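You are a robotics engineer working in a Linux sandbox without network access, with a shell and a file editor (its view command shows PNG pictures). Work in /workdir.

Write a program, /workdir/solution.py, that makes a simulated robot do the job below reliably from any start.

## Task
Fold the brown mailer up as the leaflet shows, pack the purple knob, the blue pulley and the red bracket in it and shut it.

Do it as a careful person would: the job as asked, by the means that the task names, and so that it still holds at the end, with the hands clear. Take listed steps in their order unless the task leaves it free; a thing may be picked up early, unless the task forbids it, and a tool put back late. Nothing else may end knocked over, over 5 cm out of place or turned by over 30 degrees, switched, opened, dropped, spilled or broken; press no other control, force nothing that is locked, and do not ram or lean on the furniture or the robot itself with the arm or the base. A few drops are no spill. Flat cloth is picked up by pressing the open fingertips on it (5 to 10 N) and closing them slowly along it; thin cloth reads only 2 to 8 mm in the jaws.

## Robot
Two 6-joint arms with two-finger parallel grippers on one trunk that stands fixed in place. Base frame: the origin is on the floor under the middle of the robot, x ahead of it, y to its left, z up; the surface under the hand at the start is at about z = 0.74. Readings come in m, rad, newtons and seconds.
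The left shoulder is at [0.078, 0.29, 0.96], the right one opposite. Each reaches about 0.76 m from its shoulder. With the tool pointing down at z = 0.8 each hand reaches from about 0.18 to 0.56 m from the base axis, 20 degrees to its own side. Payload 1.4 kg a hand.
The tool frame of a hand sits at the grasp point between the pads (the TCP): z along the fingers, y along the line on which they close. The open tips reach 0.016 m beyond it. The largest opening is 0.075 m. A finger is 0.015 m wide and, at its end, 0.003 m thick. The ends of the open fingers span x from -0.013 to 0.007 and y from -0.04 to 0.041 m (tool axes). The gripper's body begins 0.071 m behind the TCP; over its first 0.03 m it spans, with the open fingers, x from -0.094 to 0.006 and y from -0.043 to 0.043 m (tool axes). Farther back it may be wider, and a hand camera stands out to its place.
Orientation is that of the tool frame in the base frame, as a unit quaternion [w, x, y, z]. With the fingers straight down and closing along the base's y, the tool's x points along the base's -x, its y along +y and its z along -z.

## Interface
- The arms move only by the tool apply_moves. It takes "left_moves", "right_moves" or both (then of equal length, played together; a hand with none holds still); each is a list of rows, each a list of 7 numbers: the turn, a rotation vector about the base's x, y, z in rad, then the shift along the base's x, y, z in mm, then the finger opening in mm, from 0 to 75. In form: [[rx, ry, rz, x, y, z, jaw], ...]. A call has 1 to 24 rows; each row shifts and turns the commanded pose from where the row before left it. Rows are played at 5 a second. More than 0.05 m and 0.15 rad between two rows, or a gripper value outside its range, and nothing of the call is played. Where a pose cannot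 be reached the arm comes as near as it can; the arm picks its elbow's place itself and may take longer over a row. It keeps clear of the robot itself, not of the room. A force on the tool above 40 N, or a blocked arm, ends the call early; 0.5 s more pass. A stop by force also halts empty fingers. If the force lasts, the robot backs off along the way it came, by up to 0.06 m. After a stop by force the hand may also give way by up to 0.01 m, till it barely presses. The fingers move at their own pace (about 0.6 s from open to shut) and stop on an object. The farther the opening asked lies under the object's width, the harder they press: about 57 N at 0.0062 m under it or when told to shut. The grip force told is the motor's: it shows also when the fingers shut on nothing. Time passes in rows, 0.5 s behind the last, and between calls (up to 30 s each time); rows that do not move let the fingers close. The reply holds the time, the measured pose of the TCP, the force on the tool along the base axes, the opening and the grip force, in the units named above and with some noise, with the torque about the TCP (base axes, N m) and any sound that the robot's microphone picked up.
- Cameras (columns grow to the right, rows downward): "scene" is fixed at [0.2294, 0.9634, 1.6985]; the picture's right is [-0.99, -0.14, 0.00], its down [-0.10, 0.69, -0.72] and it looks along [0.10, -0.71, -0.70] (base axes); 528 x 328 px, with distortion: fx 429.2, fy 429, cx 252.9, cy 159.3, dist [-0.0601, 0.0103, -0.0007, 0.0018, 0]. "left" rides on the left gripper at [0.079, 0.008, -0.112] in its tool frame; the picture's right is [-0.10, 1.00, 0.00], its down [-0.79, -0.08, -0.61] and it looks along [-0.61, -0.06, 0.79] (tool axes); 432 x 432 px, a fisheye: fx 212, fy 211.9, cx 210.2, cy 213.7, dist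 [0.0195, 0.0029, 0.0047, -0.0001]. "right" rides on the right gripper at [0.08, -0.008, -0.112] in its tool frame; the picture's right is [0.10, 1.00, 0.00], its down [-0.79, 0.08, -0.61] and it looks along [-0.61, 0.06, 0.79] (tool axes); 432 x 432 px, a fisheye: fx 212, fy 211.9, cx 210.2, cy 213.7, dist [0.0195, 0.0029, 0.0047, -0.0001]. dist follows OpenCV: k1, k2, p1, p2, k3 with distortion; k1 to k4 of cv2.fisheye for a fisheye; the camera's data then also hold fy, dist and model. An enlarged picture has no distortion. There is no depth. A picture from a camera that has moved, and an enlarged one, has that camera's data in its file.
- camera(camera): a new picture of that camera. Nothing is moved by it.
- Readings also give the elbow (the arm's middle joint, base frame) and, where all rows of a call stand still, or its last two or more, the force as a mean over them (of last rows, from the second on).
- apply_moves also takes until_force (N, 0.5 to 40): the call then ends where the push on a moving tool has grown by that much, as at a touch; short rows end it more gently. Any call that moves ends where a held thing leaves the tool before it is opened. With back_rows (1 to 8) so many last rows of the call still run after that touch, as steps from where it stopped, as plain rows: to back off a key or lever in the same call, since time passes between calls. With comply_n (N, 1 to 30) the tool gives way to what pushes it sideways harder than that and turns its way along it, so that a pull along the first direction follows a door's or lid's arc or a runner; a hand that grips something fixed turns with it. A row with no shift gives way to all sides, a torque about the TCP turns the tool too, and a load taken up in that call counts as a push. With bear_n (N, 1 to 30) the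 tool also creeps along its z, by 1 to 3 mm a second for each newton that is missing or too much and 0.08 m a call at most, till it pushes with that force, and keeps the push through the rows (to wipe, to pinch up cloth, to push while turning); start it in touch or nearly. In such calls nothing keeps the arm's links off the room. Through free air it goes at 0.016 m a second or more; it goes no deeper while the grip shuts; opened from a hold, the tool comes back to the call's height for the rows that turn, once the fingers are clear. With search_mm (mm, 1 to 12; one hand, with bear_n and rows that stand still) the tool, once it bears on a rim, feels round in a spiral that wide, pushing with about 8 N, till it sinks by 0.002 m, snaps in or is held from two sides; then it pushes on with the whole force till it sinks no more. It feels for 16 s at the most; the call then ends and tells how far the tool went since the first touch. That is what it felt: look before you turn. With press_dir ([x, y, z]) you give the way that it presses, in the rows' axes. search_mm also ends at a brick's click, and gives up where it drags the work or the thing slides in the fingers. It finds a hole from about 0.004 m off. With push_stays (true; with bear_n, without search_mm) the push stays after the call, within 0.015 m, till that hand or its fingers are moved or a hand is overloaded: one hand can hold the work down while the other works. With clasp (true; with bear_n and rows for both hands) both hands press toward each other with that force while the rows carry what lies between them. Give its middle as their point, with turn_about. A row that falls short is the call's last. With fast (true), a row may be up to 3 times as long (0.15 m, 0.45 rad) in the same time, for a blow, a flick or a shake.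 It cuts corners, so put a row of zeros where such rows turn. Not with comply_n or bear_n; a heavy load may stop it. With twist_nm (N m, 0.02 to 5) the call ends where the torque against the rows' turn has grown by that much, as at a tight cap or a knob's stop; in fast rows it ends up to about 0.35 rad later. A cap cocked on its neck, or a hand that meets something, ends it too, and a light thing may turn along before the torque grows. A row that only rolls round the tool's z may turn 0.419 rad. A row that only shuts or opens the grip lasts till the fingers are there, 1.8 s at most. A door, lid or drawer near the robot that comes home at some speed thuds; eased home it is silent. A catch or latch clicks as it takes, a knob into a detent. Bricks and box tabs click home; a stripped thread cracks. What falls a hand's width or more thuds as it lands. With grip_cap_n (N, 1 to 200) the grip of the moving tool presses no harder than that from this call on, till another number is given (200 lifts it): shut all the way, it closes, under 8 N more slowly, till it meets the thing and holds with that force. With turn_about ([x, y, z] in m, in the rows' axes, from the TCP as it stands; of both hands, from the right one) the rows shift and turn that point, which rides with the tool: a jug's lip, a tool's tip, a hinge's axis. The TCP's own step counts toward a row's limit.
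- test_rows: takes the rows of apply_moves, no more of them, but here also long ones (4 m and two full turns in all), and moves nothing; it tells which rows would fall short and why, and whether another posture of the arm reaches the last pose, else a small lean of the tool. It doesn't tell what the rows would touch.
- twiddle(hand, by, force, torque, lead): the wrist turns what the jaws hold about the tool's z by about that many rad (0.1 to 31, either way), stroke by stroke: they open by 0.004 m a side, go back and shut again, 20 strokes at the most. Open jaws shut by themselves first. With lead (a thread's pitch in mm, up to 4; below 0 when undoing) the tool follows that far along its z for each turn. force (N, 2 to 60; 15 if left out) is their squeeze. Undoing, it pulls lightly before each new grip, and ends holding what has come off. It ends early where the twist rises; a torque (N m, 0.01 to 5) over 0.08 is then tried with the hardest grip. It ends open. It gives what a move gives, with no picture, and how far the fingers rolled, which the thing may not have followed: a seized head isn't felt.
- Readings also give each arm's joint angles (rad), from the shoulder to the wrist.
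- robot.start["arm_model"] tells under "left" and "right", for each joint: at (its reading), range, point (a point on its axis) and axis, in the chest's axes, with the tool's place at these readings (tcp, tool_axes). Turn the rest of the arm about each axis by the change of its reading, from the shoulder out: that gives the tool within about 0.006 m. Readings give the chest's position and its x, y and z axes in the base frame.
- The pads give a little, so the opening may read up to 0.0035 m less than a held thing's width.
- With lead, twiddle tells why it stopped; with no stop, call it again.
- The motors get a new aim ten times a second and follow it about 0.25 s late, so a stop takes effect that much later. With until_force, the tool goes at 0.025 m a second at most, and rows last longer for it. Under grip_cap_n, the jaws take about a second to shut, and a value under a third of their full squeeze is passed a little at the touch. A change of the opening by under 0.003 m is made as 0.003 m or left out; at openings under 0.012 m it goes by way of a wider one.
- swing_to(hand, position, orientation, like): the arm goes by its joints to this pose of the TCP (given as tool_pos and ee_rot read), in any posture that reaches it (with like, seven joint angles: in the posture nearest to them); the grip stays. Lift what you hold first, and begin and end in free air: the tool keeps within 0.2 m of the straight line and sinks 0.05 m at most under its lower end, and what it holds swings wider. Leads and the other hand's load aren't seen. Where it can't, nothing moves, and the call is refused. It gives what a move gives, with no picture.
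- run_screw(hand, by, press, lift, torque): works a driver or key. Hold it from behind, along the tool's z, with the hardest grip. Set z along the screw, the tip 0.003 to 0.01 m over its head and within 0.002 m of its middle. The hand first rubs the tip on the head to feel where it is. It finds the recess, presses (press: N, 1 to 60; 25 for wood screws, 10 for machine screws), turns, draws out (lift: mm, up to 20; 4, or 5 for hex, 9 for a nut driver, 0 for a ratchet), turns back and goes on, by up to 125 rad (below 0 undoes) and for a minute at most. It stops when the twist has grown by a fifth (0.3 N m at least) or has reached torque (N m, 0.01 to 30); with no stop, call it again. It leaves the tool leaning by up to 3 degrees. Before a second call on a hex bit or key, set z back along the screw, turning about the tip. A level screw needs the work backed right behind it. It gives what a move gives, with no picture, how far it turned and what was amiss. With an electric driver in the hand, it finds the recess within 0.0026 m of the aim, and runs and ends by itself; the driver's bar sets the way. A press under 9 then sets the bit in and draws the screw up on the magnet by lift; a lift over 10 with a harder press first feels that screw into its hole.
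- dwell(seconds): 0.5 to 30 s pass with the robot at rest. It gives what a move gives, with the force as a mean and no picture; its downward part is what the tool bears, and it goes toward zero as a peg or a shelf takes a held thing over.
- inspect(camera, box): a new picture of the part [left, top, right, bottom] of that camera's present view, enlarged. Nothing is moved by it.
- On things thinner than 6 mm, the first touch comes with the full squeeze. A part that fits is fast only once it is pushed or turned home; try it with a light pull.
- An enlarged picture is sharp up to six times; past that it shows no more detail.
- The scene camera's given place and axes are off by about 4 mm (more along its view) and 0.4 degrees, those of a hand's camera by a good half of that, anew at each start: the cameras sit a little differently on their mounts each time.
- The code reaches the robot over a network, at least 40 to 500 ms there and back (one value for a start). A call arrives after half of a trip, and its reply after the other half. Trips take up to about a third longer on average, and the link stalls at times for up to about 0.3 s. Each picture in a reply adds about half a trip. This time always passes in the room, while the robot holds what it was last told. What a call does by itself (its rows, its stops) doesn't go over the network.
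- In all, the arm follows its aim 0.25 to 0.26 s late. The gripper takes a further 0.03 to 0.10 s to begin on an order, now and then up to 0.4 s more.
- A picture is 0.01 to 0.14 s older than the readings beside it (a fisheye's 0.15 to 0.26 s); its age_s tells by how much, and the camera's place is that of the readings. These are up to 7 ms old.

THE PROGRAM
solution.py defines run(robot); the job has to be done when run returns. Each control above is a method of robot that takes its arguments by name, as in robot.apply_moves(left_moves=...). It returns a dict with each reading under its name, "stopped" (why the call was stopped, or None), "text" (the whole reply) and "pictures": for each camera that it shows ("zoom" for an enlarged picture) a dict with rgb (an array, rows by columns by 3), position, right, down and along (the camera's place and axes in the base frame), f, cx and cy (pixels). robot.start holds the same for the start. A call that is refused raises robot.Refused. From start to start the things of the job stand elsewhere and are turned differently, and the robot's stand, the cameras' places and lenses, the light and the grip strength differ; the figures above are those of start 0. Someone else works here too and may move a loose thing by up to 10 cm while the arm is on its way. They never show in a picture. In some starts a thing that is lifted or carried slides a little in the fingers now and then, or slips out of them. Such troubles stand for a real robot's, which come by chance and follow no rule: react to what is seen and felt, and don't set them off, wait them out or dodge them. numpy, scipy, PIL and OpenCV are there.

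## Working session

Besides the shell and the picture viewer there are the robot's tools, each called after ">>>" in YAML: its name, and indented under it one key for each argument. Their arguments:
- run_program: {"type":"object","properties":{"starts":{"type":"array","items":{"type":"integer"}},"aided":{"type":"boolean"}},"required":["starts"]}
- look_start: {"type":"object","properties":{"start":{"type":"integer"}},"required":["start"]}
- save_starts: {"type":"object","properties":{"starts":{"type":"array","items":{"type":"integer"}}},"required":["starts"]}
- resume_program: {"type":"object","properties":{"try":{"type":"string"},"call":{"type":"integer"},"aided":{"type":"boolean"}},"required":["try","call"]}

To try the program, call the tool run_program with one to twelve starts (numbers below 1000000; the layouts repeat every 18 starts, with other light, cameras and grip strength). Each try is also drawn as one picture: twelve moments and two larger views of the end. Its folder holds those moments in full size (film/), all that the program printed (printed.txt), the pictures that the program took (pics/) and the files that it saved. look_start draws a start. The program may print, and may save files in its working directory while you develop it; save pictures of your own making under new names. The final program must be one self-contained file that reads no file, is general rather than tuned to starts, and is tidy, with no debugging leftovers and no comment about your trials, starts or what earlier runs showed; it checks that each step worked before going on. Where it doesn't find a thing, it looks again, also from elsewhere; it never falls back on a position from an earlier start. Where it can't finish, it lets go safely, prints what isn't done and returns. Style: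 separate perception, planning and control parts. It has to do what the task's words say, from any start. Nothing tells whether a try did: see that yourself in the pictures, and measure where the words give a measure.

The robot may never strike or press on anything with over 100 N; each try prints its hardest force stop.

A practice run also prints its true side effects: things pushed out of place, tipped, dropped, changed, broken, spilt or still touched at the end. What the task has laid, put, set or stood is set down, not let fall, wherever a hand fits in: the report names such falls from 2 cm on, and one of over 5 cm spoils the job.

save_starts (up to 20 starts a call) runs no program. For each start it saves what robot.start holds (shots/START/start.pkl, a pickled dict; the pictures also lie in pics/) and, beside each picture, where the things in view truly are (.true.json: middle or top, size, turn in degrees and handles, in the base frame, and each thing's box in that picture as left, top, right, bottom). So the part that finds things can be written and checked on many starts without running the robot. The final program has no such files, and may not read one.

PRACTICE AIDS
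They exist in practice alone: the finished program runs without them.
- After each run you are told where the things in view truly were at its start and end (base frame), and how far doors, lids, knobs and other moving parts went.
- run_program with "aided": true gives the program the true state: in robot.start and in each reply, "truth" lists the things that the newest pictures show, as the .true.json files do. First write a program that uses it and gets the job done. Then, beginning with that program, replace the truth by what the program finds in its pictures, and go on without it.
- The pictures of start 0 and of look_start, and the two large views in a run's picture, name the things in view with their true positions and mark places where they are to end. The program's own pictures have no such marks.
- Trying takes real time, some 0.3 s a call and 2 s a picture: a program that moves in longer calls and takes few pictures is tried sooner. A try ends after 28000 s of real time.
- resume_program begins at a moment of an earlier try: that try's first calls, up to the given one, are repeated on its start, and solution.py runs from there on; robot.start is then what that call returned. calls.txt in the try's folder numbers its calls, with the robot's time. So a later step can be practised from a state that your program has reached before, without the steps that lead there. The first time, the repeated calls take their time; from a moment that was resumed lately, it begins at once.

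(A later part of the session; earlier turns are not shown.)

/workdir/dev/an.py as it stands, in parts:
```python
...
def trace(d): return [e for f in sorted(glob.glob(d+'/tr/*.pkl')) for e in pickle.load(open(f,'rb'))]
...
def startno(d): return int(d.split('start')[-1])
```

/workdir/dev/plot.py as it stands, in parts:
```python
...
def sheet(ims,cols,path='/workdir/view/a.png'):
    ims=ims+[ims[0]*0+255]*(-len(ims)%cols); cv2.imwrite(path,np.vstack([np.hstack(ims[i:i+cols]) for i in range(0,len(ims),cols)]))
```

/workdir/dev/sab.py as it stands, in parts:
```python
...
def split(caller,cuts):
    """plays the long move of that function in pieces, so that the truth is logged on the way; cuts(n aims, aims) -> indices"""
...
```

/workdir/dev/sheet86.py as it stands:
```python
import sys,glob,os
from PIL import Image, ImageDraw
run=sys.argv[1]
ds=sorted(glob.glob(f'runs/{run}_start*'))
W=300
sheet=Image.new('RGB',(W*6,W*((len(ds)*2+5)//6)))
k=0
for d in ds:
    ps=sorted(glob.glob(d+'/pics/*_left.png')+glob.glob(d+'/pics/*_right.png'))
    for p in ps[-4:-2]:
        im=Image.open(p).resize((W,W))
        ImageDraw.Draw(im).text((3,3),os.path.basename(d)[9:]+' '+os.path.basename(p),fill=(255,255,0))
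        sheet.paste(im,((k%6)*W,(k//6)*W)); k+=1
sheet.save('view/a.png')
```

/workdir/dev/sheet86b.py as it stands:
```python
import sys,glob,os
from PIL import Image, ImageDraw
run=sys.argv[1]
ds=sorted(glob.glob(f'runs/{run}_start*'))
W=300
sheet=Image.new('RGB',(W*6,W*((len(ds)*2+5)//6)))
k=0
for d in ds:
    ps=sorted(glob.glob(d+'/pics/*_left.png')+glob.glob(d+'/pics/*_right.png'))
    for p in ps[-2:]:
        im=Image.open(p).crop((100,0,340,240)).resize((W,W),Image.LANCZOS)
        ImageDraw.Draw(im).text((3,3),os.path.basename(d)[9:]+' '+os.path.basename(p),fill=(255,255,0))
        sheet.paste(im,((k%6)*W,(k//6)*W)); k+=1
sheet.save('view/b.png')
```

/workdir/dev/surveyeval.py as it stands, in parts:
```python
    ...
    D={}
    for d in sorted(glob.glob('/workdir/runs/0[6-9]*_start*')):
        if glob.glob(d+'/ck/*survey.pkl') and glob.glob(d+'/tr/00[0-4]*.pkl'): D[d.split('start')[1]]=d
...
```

```bash
cd /workdir; cp solution.py dev/candidate_099.py; python3 dev/sheet86.py 099; python3 dev/sheet86b.py 099; cat runs/099_*/printed.txt; ls runs/099_start450969 runs/099_start450969/film; grep -v "apply_moves$\|test_rows$\|camera$\|dwell$" runs/099_start450969/calls.txt
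```

```text
While folding the second side: stopped in row 10 (left hand): the arm was blocked; the commanded pose is now the measured one
runs/099_start450969:
calls.txt
film
film.png
pics
printed.txt
solution.py

runs/099_start450969/film:
00_0s.png
01_29s.png
02_67s.png
03_94s.png
04_136s.png
05_203s.png
06_292s.png
07_408s.png
08_569s.png
09_668s.png
10_784s.png
11_890s.png
281 435.0 s swing_to
282 435.9 s swing_to
```

View /workdir/view/a.png

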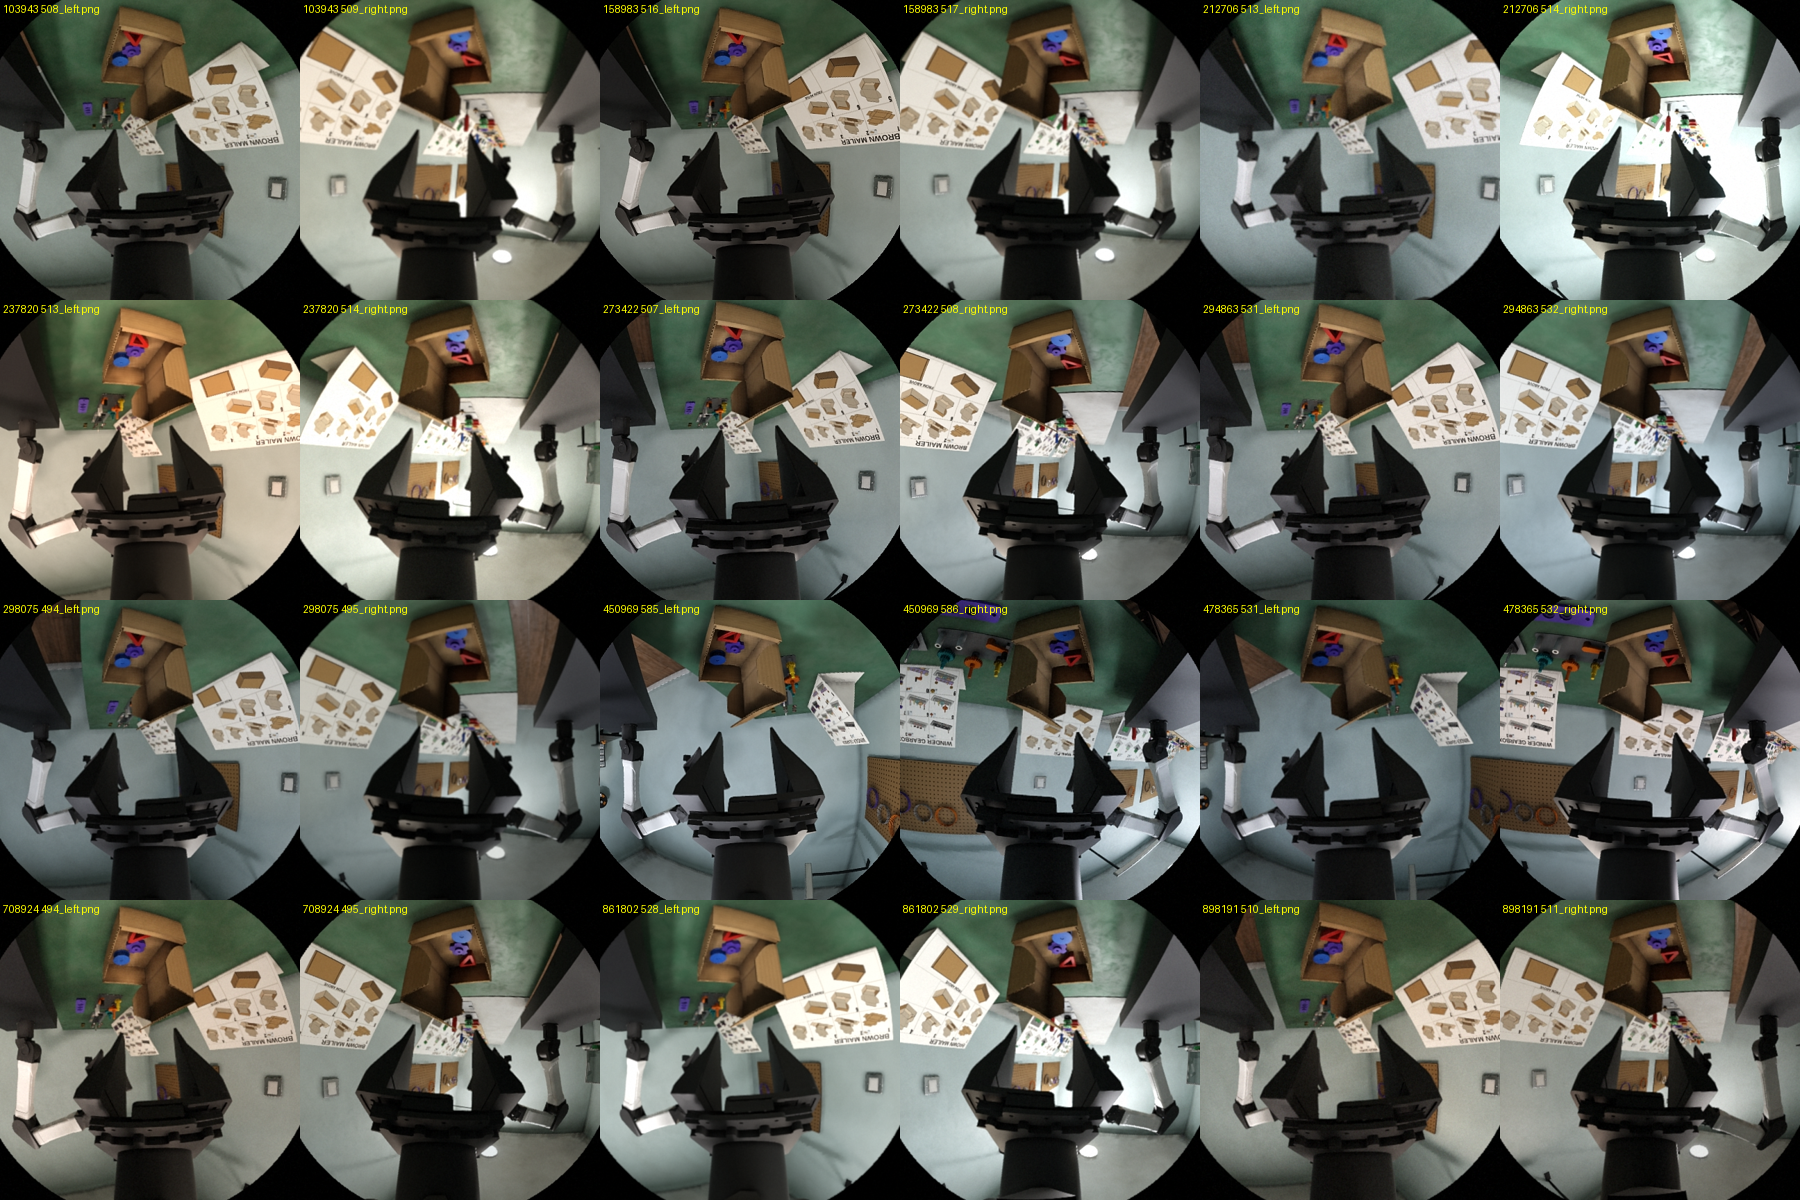

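View /workdir/view/b.png

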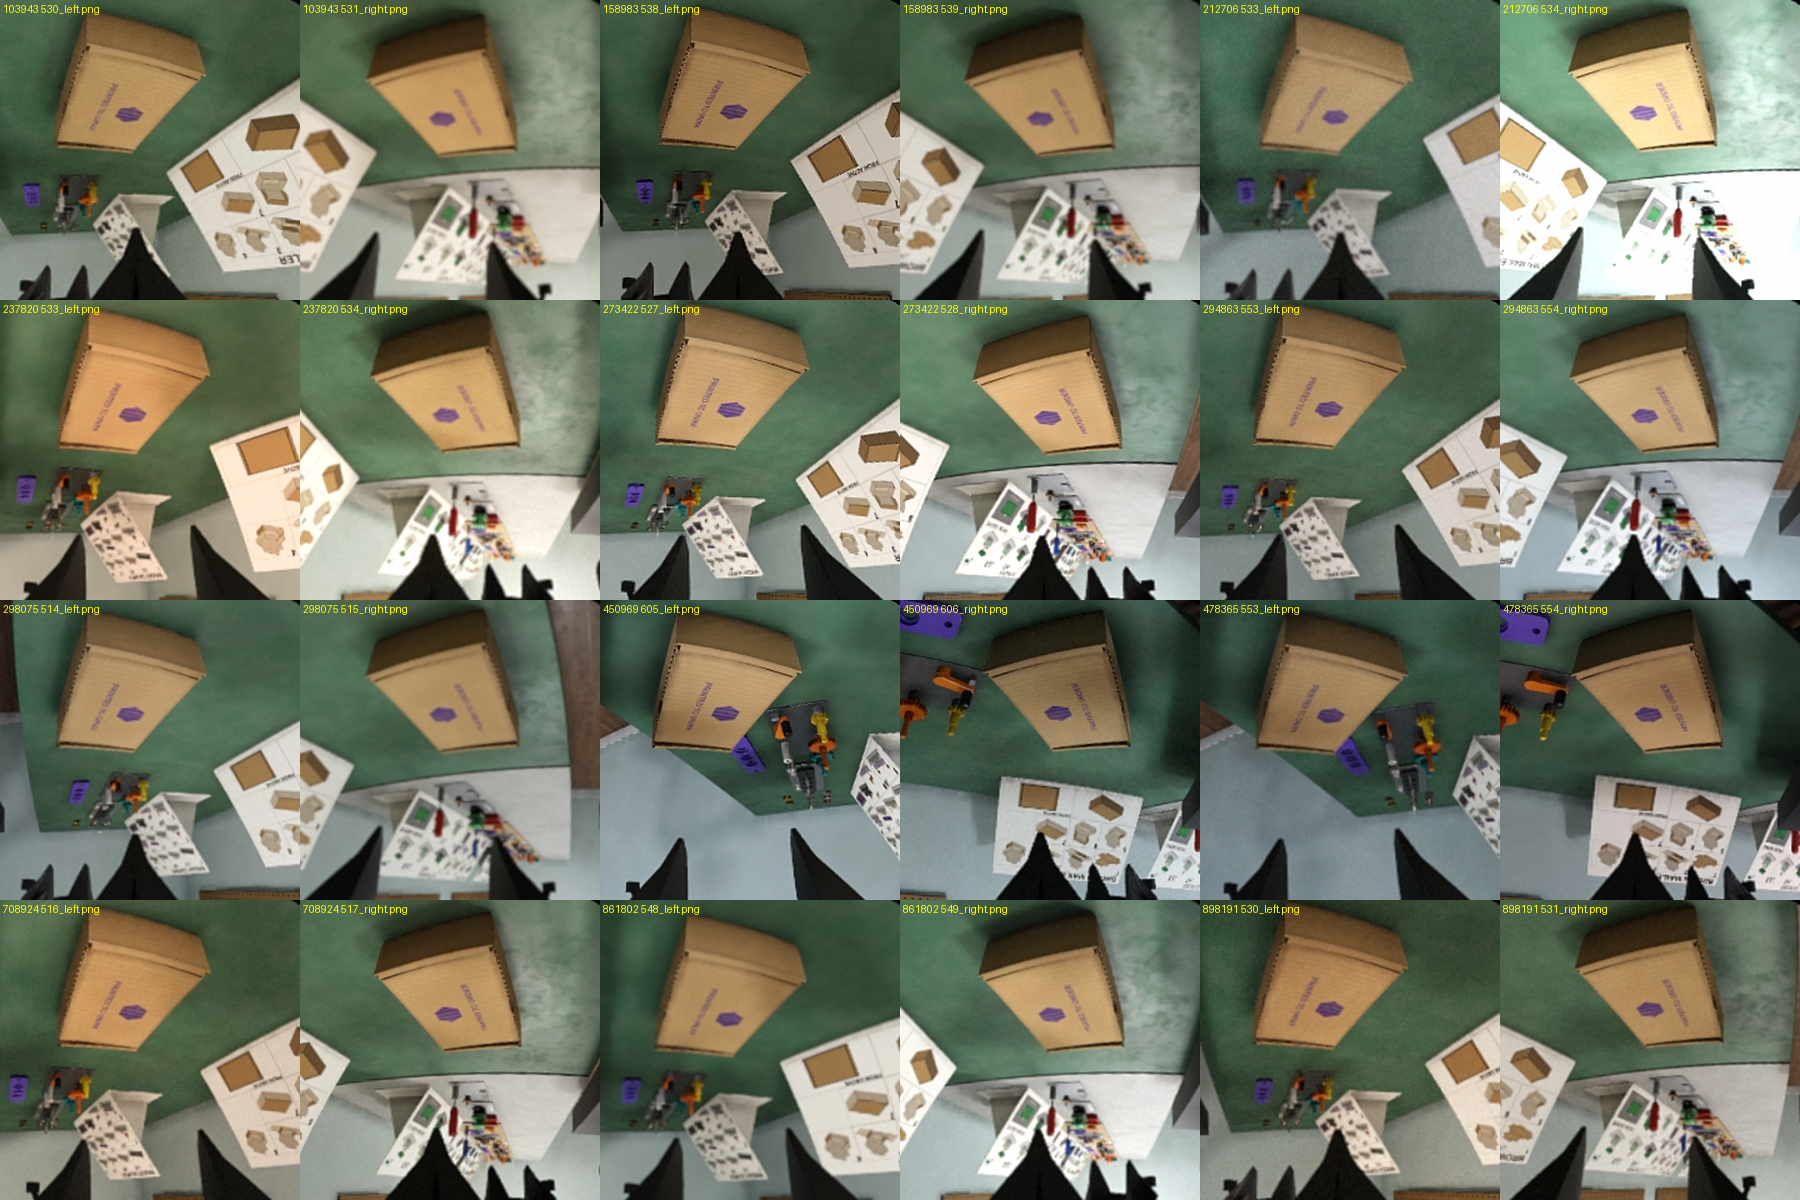

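View /workdir/runs/099_start450969/film.png

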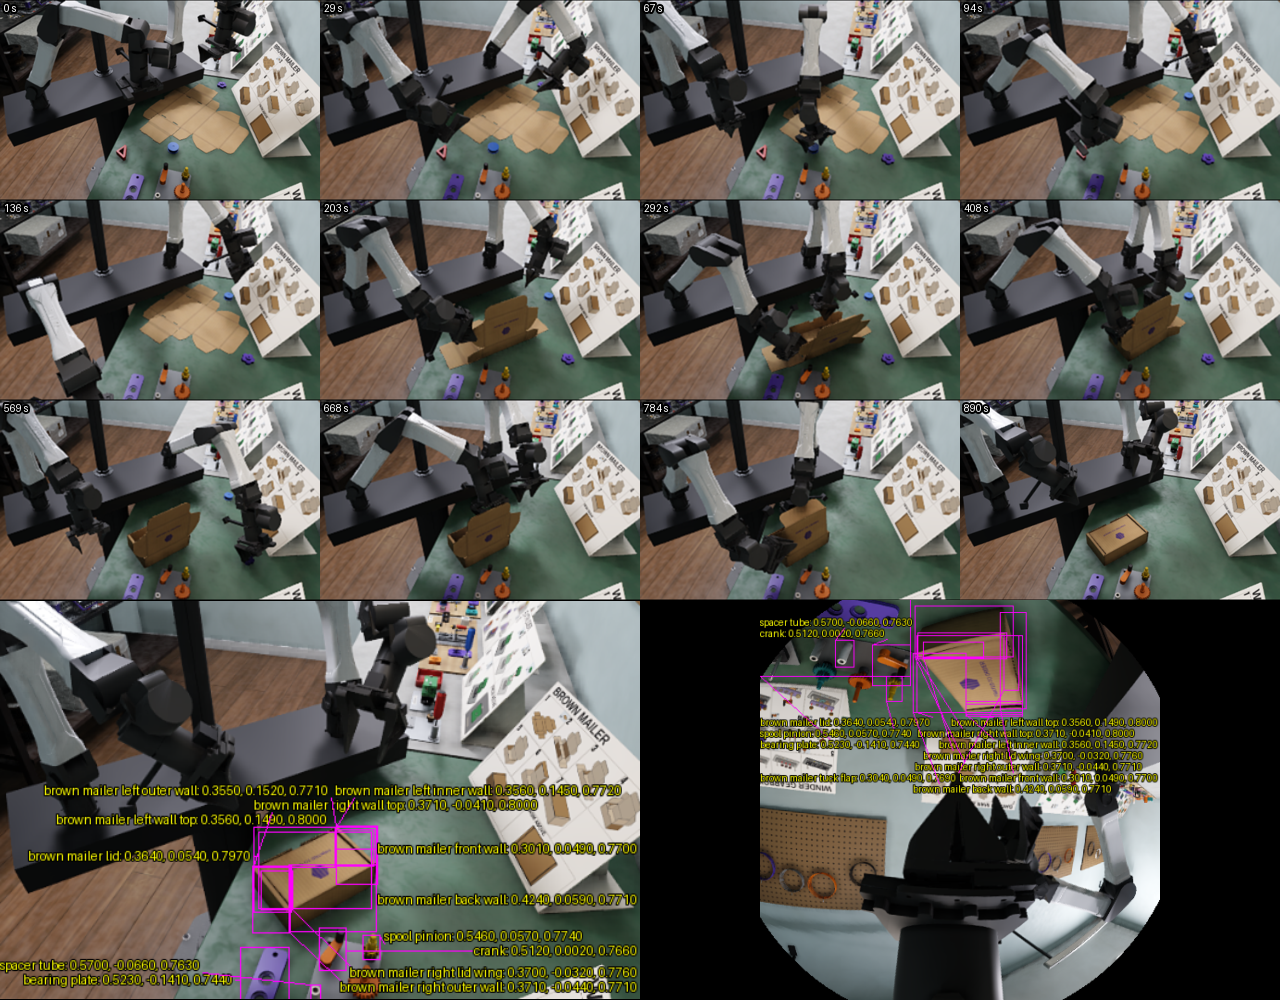

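```bash
cd /workdir && python3 - <<'E'
import cv2,glob,numpy as np,sys
sys.path.insert(0,'dev'); import tru
ims=[]
for f in sorted(glob.glob('runs/099_start450969/film/*.png'))[4:10]:
    im=cv2.imread(f); h,w=im.shape[:2]; print(f,im.shape)
    c=cv2.resize(im[int(.45*h):,int(.25*w):int(.75*w)],None,fx=1.8,fy=1.8,interpolation=cv2.INTER_CUBIC); c=(255*(c/255)**0.7).astype(np.uint8)
    cv2.putText(c,f.split('/')[-1],(4,18),0,.6,(0,255,255),1); ims.append(c)
tru.sheet(ims,3)
E
cat dev/retrace.py; cat dev/three.py | head -20; grep -n "class Layout" -A125 src/5_planning.py
```

```text
runs/099_start450969/film/04_136s.png (400, 640, 3)
runs/099_start450969/film/05_203s.png (400, 640, 3)
runs/099_start450969/film/06_292s.png (400, 640, 3)
runs/099_start450969/film/07_408s.png (400, 640, 3)
runs/099_start450969/film/08_569s.png (400, 640, 3)
runs/099_start450969/film/09_668s.png (400, 640, 3)
"""rebuilds lost trace files of a run from its recorded replies: retrace.py RUN START (needs that run's prog.py)"""
import sys,os,glob,shutil,importlib.util
sys.path[:0]=['/workdir','/workdir/dev']
r,s=int(sys.argv[1]),int(sys.argv[2]); d=f'/workdir/runs/{r:03d}_start{s}'; t=f'/tmp/re/{r:03d}_start{s}'
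shutil.rmtree(t,ignore_errors=True); os.makedirs(t); os.chdir(t)
import har
last=len(glob.glob(d+'/rec/*.pkl')); ck=sorted(glob.glob(d+'/ck/*second_side.pkl'))[0]
class Refused(Exception): pass
class Dummy:
    start=None; Refused=Refused
    def __getattr__(s,n): return None
go0=har.go
def go(robot):
    har.S['from']=d; har.S['upto']=last; har.record=lambda *a:None
    go0(robot,ck=ck[len('/workdir/runs/'):])
har.go=go
spec=importlib.util.spec_from_file_location('stub',d+'/solution.py'); m=importlib.util.module_from_spec(spec); spec.loader.exec_module(m)
m.run(Dummy())
for f in glob.glob(t+'/tr/*.pkl'):
    if not os.path.exists(d+'/tr/'+os.path.basename(f)): shutil.copy(f,d+'/tr/'); print('restored',os.path.basename(f),os.path.getsize(f)>>20,'MB')
from PIL import Image
import glob,sys
fs=sorted(glob.glob(f'/workdir/runs/{sys.argv[1]}*/pics/*.png'))[-3:]
ims=[Image.open(f).convert('RGB') for f in fs]
ims=[i.resize((i.width*3//2,i.height*3//2),Image.LANCZOS) for i in ims]
W=sum(i.width for i in ims);H=max(i.height for i in ims)
o=Image.new('RGB',(W,H));x=0
for i in ims:o.paste(i,(x,0));x+=i.width
o.save('/workdir/view/a.png');print(fs)
321:class Layout:
322-    """Which hand leads, where the mailer lies for each side and for packing, and where the parts can wait."""
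323-
324-    FOLDING_X, PACKING_X = 395, 372
325-    FLAPS = prism([(u, side * v) for u, v in ((-120, 152), (-58, 222), (58, 222), (120, 152)) for side in (1, -1)], 0, 0)
326-    HAND_ROOM = prism(itertools.product((-130, 120), (0, 275)), 0, 0)
327-
328-    def __init__(self, hands, mat, start):
329-        self.hands, self.mat, self.start, self.blank = hands, mat, start, TableMap()
330-        for polygon in OUTLINE.polygons(Box(start)):
331-            self.blank.mark_hull(polygon)
332-        self.leader, self.follower = max(itertools.permutations(hands), key=lambda pair: self.lead_margin(*pair, start))
333-        self.first, self.second = (self.folding_place(hand) for hand in (self.leader, self.follower))
334-        self.packing = on_table(self.PACKING_X, np.clip((self.first + self.second)[1, 3] / 2, -50, 50))
335-        self.busy = TableMap()
336-        for before, after in ((start, self.first), (self.first, self.second), (self.second, self.packing)):
337-            for share in np.linspace(0.1, 1, 10):
338-                self.busy.mark_hull(transform(blend(before, after, share), self.FLAPS))
339-        for hand, place in ((self.leader, self.first), (self.follower, self.second)):
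340-            self.busy.mark_hull(transform(Reach(hand, place).frame, self.HAND_ROOM))
341-        points = np.vstack([transform(aim.pose, hand_points(aim.jaw)) for aim in self.wing_aims(self.leader, start)])
342-        self.busy.mark_hull(points[points[:, 2] < TABLE + PART_HEIGHT + 10])
343-
344-    @staticmethod
345-    def wing_aims(hand, start):
346-        grip = WingGrip(hand)
347-        return [grip.pry(start, 146, 0), grip.fork(start, 150, 30), grip.fork(start, 143, 2), grip.pinch(start),
348-                grip.aim(start, 75, 18, 20)]
349-
350-    def lead_margin(self, hand, helper, start):
351-        room = Room(self.mat)
352-        return min(room.margin(hand, self.wing_aims(hand, start)),
353-                   room.margin(helper, pressing_lid(helper, start)[:1] + pressing_floor(helper, start)[:2]) + 10)
354-
355-    def folding_place(self, hand):
356-        """Near the robot's middle, with bare mat under the flaps and nothing under the hand that folds a flap and its ears."""
357-        def zone(us, vs):
358-            return np.array([(u, hand.side * v, 0) for u in range(*us, 15) for v in range(*vs, 10)])
359-
360-        free = self.mat.with_near_side()
361-        zones = ((self.mat, zone((-90, 91), (-240, 231)), 1), (free, zone((-90, 91), (240, 351)), 1),
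362-                 (free, zone((105, 136), (-90, 251)), 2), (free, zone((150, 196), (130, 251)), 0.5))
363-
364-        def cost(place):
365-            taken = sum(weight * np.sum(area.depth(transform(place, points)) < 5) for area, points, weight in zones) / 900
366-            x, y = place[:2, 3]
367-            awkward = [(self.FOLDING_X - x) / 220, y / 1500, max(0, -hand.side * y - 90) / 350, heading(place) / 150]
368-            return taken + np.sum(np.square(awkward))
369-
370-        return min((on_table(self.FOLDING_X - nearer, y, hand.side * yaw)
371-                    for nearer in (0, 15) for y in range(-180, 181, 5) for yaw in (0, 5)), key=cost)
372-
373-    def hand_for(self, pose):
374-        return self.hands[int(pose[1, 3] < self.packing[1, 3])]
375-
376-    def in_the_way(self, part, pose):
377-        later = Room(self.mat, box=self.packing)
378-        return (self.busy.depth(pose[:3, 3]) > -PART_RADIUS
379-                or later.best_grasp(self.hand_for(pose), pose[:3, 3], grips_of(part, pose))[1] < 0)
380-
381-    def waiting_place(self, grasp, origin, others):
382-        """A free place near by, out of the way, where the part can be taken again; and how to set it down there."""
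383-        hand, spots = grasp.hand, TableMap.CELLS[::2, ::2].reshape(-1, 2)
384-        reach = np.linalg.norm(spots - hand.kinematics.points[0, :2], axis=1)
385-        spots = spots[(reach < 590) & (spots[:, 0] > 210) & (hand.side * (spots[:, 1] - self.packing[1, 3]) > 170)]
386-        free = np.min([self.mat.depth(spots), -self.busy.depth(spots), -self.blank.depth(spots)]
387-                      + [np.linalg.norm(spots - other[:2, 3], axis=1) - 45 for other in others], 0) - PART_RADIUS
388-        merits = np.minimum(free, 15) - np.linalg.norm(spots - origin[:2], axis=1) / 40
389-        later, options = Room(self.mat, others, self.packing), []
390-        for index in np.argsort(-merits)[:40]:
391-            setting, margin = later.best_grasp(hand, spots[index], [(yaw, grasp.ahead) for yaw in ANY_YAW], (grasp.lean,))
392-            options.append((min(margin, free[index]), spots[index], setting))
393-            if options[-1][0] > 10:
394-                break
395-        return max(options, key=lambda option: option[0])[1:]
396-
397-
```

View /workdir/view/a.png

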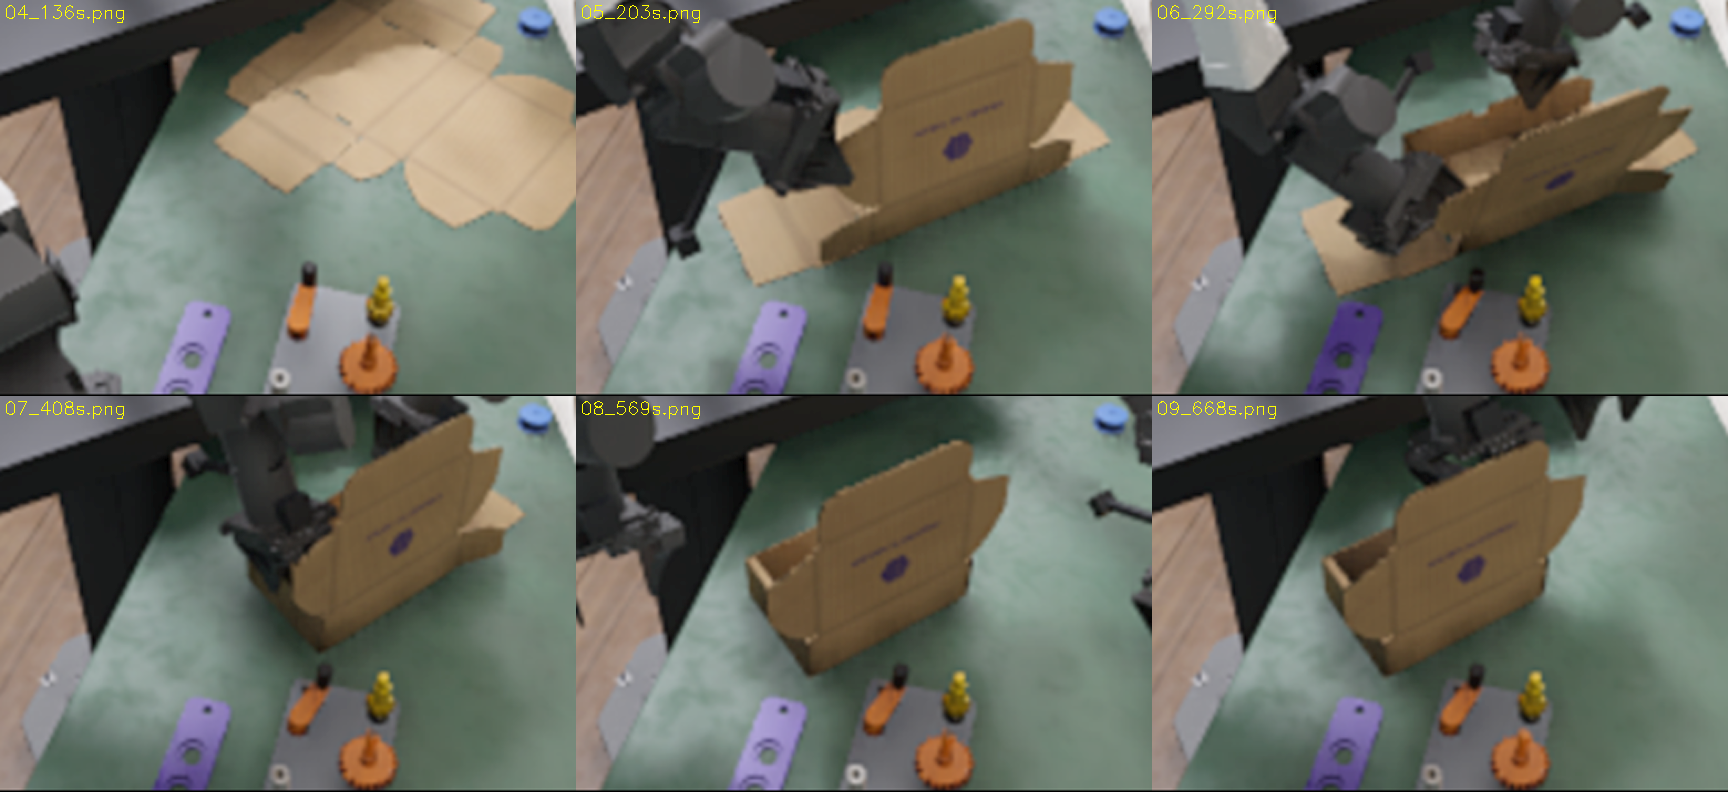

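```bash
cd /workdir && python3 - <<'E'
import cv2,glob,numpy as np,sys,json
sys.path.insert(0,'dev'); import tru,an,pt
d='runs/099_start450969'
calls=[l.split() for l in open(d+'/calls.txt')]
cams=[c for c in calls if c[3]=='camera']
fs=[f for f in sorted(glob.glob(d+'/pics/*.png')) if not f.split('/')[-1].startswith('000')]
print(len(cams),len(fs))
ims=[]
for c,f in zip(cams,fs):
    if 195<float(c[1])<300:
        im=cv2.imread(f)[::-1,::-1]; im=(255*(im/255)**0.7).astype(np.uint8); im=cv2.resize(im,None,fx=1.3,fy=1.3)
        cv2.putText(im,f"{c[0]} {c[1]}s {f.split('/')[-1]}",(4,18),0,.6,(0,255,255),1); ims.append(im)
tru.sheet(ims,3)
for dd in sorted(glob.glob('/workdir/runs/0[6-9]*_start*')):
    if an.startno(dd)%18!=15 or not glob.glob(dd+'/tr/*'): continue
    last=None;prev=None;out=[]
    for e in an.trace(dd):
        for t in e.get('truth') or []:
            if t['name']=='crank':
                cur=(round(t['centre'][0]*1000),round(t['centre'][1]*1000),round(t['yaw']))
                if last and cur!=last: out.append((prev,e['call'],e.get('tag'),cur))
                last=cur; prev=(e['call'],e.get('tag'))
    print(dd.split('/')[-1],out)
E
```

```text
68 68
061_start15 []
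066_start15 [((104, 'pinch_raised_wing:1552'), 117, 'bring_to_place:1569', (507, -3, 135)), ((118, 'bring_to_place:1571'), 120, 'bring_to_place:1569', (507, -2, 132)), ((121, 'bring_to_place:1571'), 123, 'bring_to_place:1569', (508, -2, 132)), ((126, 'withdraw:1390'), 128, 'withdraw:1390', (508, -2, 131))]
067_start33 [((94, 'pry_wing:1549'), 111, 'bring_to_place:1579', (509, -2, 128)), ((112, 'bring_to_place:1581'), 114, 'bring_to_place:1579', (514, 4, 109)), ((115, 'bring_to_place:1581'), 117, 'crease_back:1594', (515, 4, 108)), ((157, 'folding the front wall'), 171, 'fold_ear:1717', (517, 5, 101)), ((171, 'fold_ear:1717'), 173, 'fold_ear:1718', (518, 5, 99))]
068_start51 []
073_start530601 []
073_start898035 [((214, 'folding the front wall'), 228, 'fold_ear:1797', (519, 5, 96)), ((228, 'fold_ear:1797'), 233, 'fold_ear:1806', (516, 4, 99)), ((233, 'fold_ear:1806'), 240, 'fold_ear:1797', (525, 5, 84)), ((240, 'fold_ear:1797'), 245, 'fold_ear:1806', (522, 6, 88)), ((252, 'fold_ear:1797'), 257, 'fold_ear:1806', (522, 6, 89)), ((257, 'fold_ear:1806'), 281, 'fold_ear:1797', (531, 7, 68)), ((281, 'fold_ear:1797'), 286, 'fold_ear:1806', (526, 8, 79))]
076_start438927 [((132, 'bring_to_place:1673'), 134, 'bring_to_place:1671', (508, -2, 130)), ((135, 'bring_to_place:1673'), 137, 'crease_back:1686', (508, -2, 129))]
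076_start548295 [((134, 'bring_to_place:1673'), 136, 'bring_to_place:1671', (509, -1, 127)), ((137, 'bring_to_place:1673'), 139, 'crease_back:1686', (509, -1, 126)), ((139, 'crease_back:1686'), 143, 'crease_back:1688', (509, -1, 125)), ((197, 'fold_ear:1816'), 220, 'nudge_back:1971', (509, -1, 124))]
081_start536523 []
081_start598641 []
083_start213 []
083_start536523 []
084_start213 []
084_start438927 [((193, 'fold_ear:1849'), 211, 'nudge_back:2000', (507, -3, 134))]
084_start536523 []
085_start545883 [((176, 'folding the front wall'), 190, 'fold_ear:1842', (513, 3, 115)), ((190, 'fold_ear:1842'), 192, 'fold_ear:1844', (512, 3, 114))]
092_start1815 []
092_start3615 []
092_start5415 [((154, 'bring_to_place:1721'), 156, 'bring_to_place:1719', (509, -1, 129)), ((157, 'bring_to_place:1721'), 159, 'crease_back:1734', (509, -1, 128)), ((159, 'crease_back:1734'), 161, 'crease_back:1735', (509, -1, 126))]
092_start698523 [((135, 'bring_to_place:1721'), 137, 'crease_back:1734', (507, -3, 135))]
092_start7215 []
092_start84003 []
097_start10815 []
097_start1815 []
097_start5415 []
097_start698523 []
097_start7215 []
097_start9015 []
098_start9015 []
```

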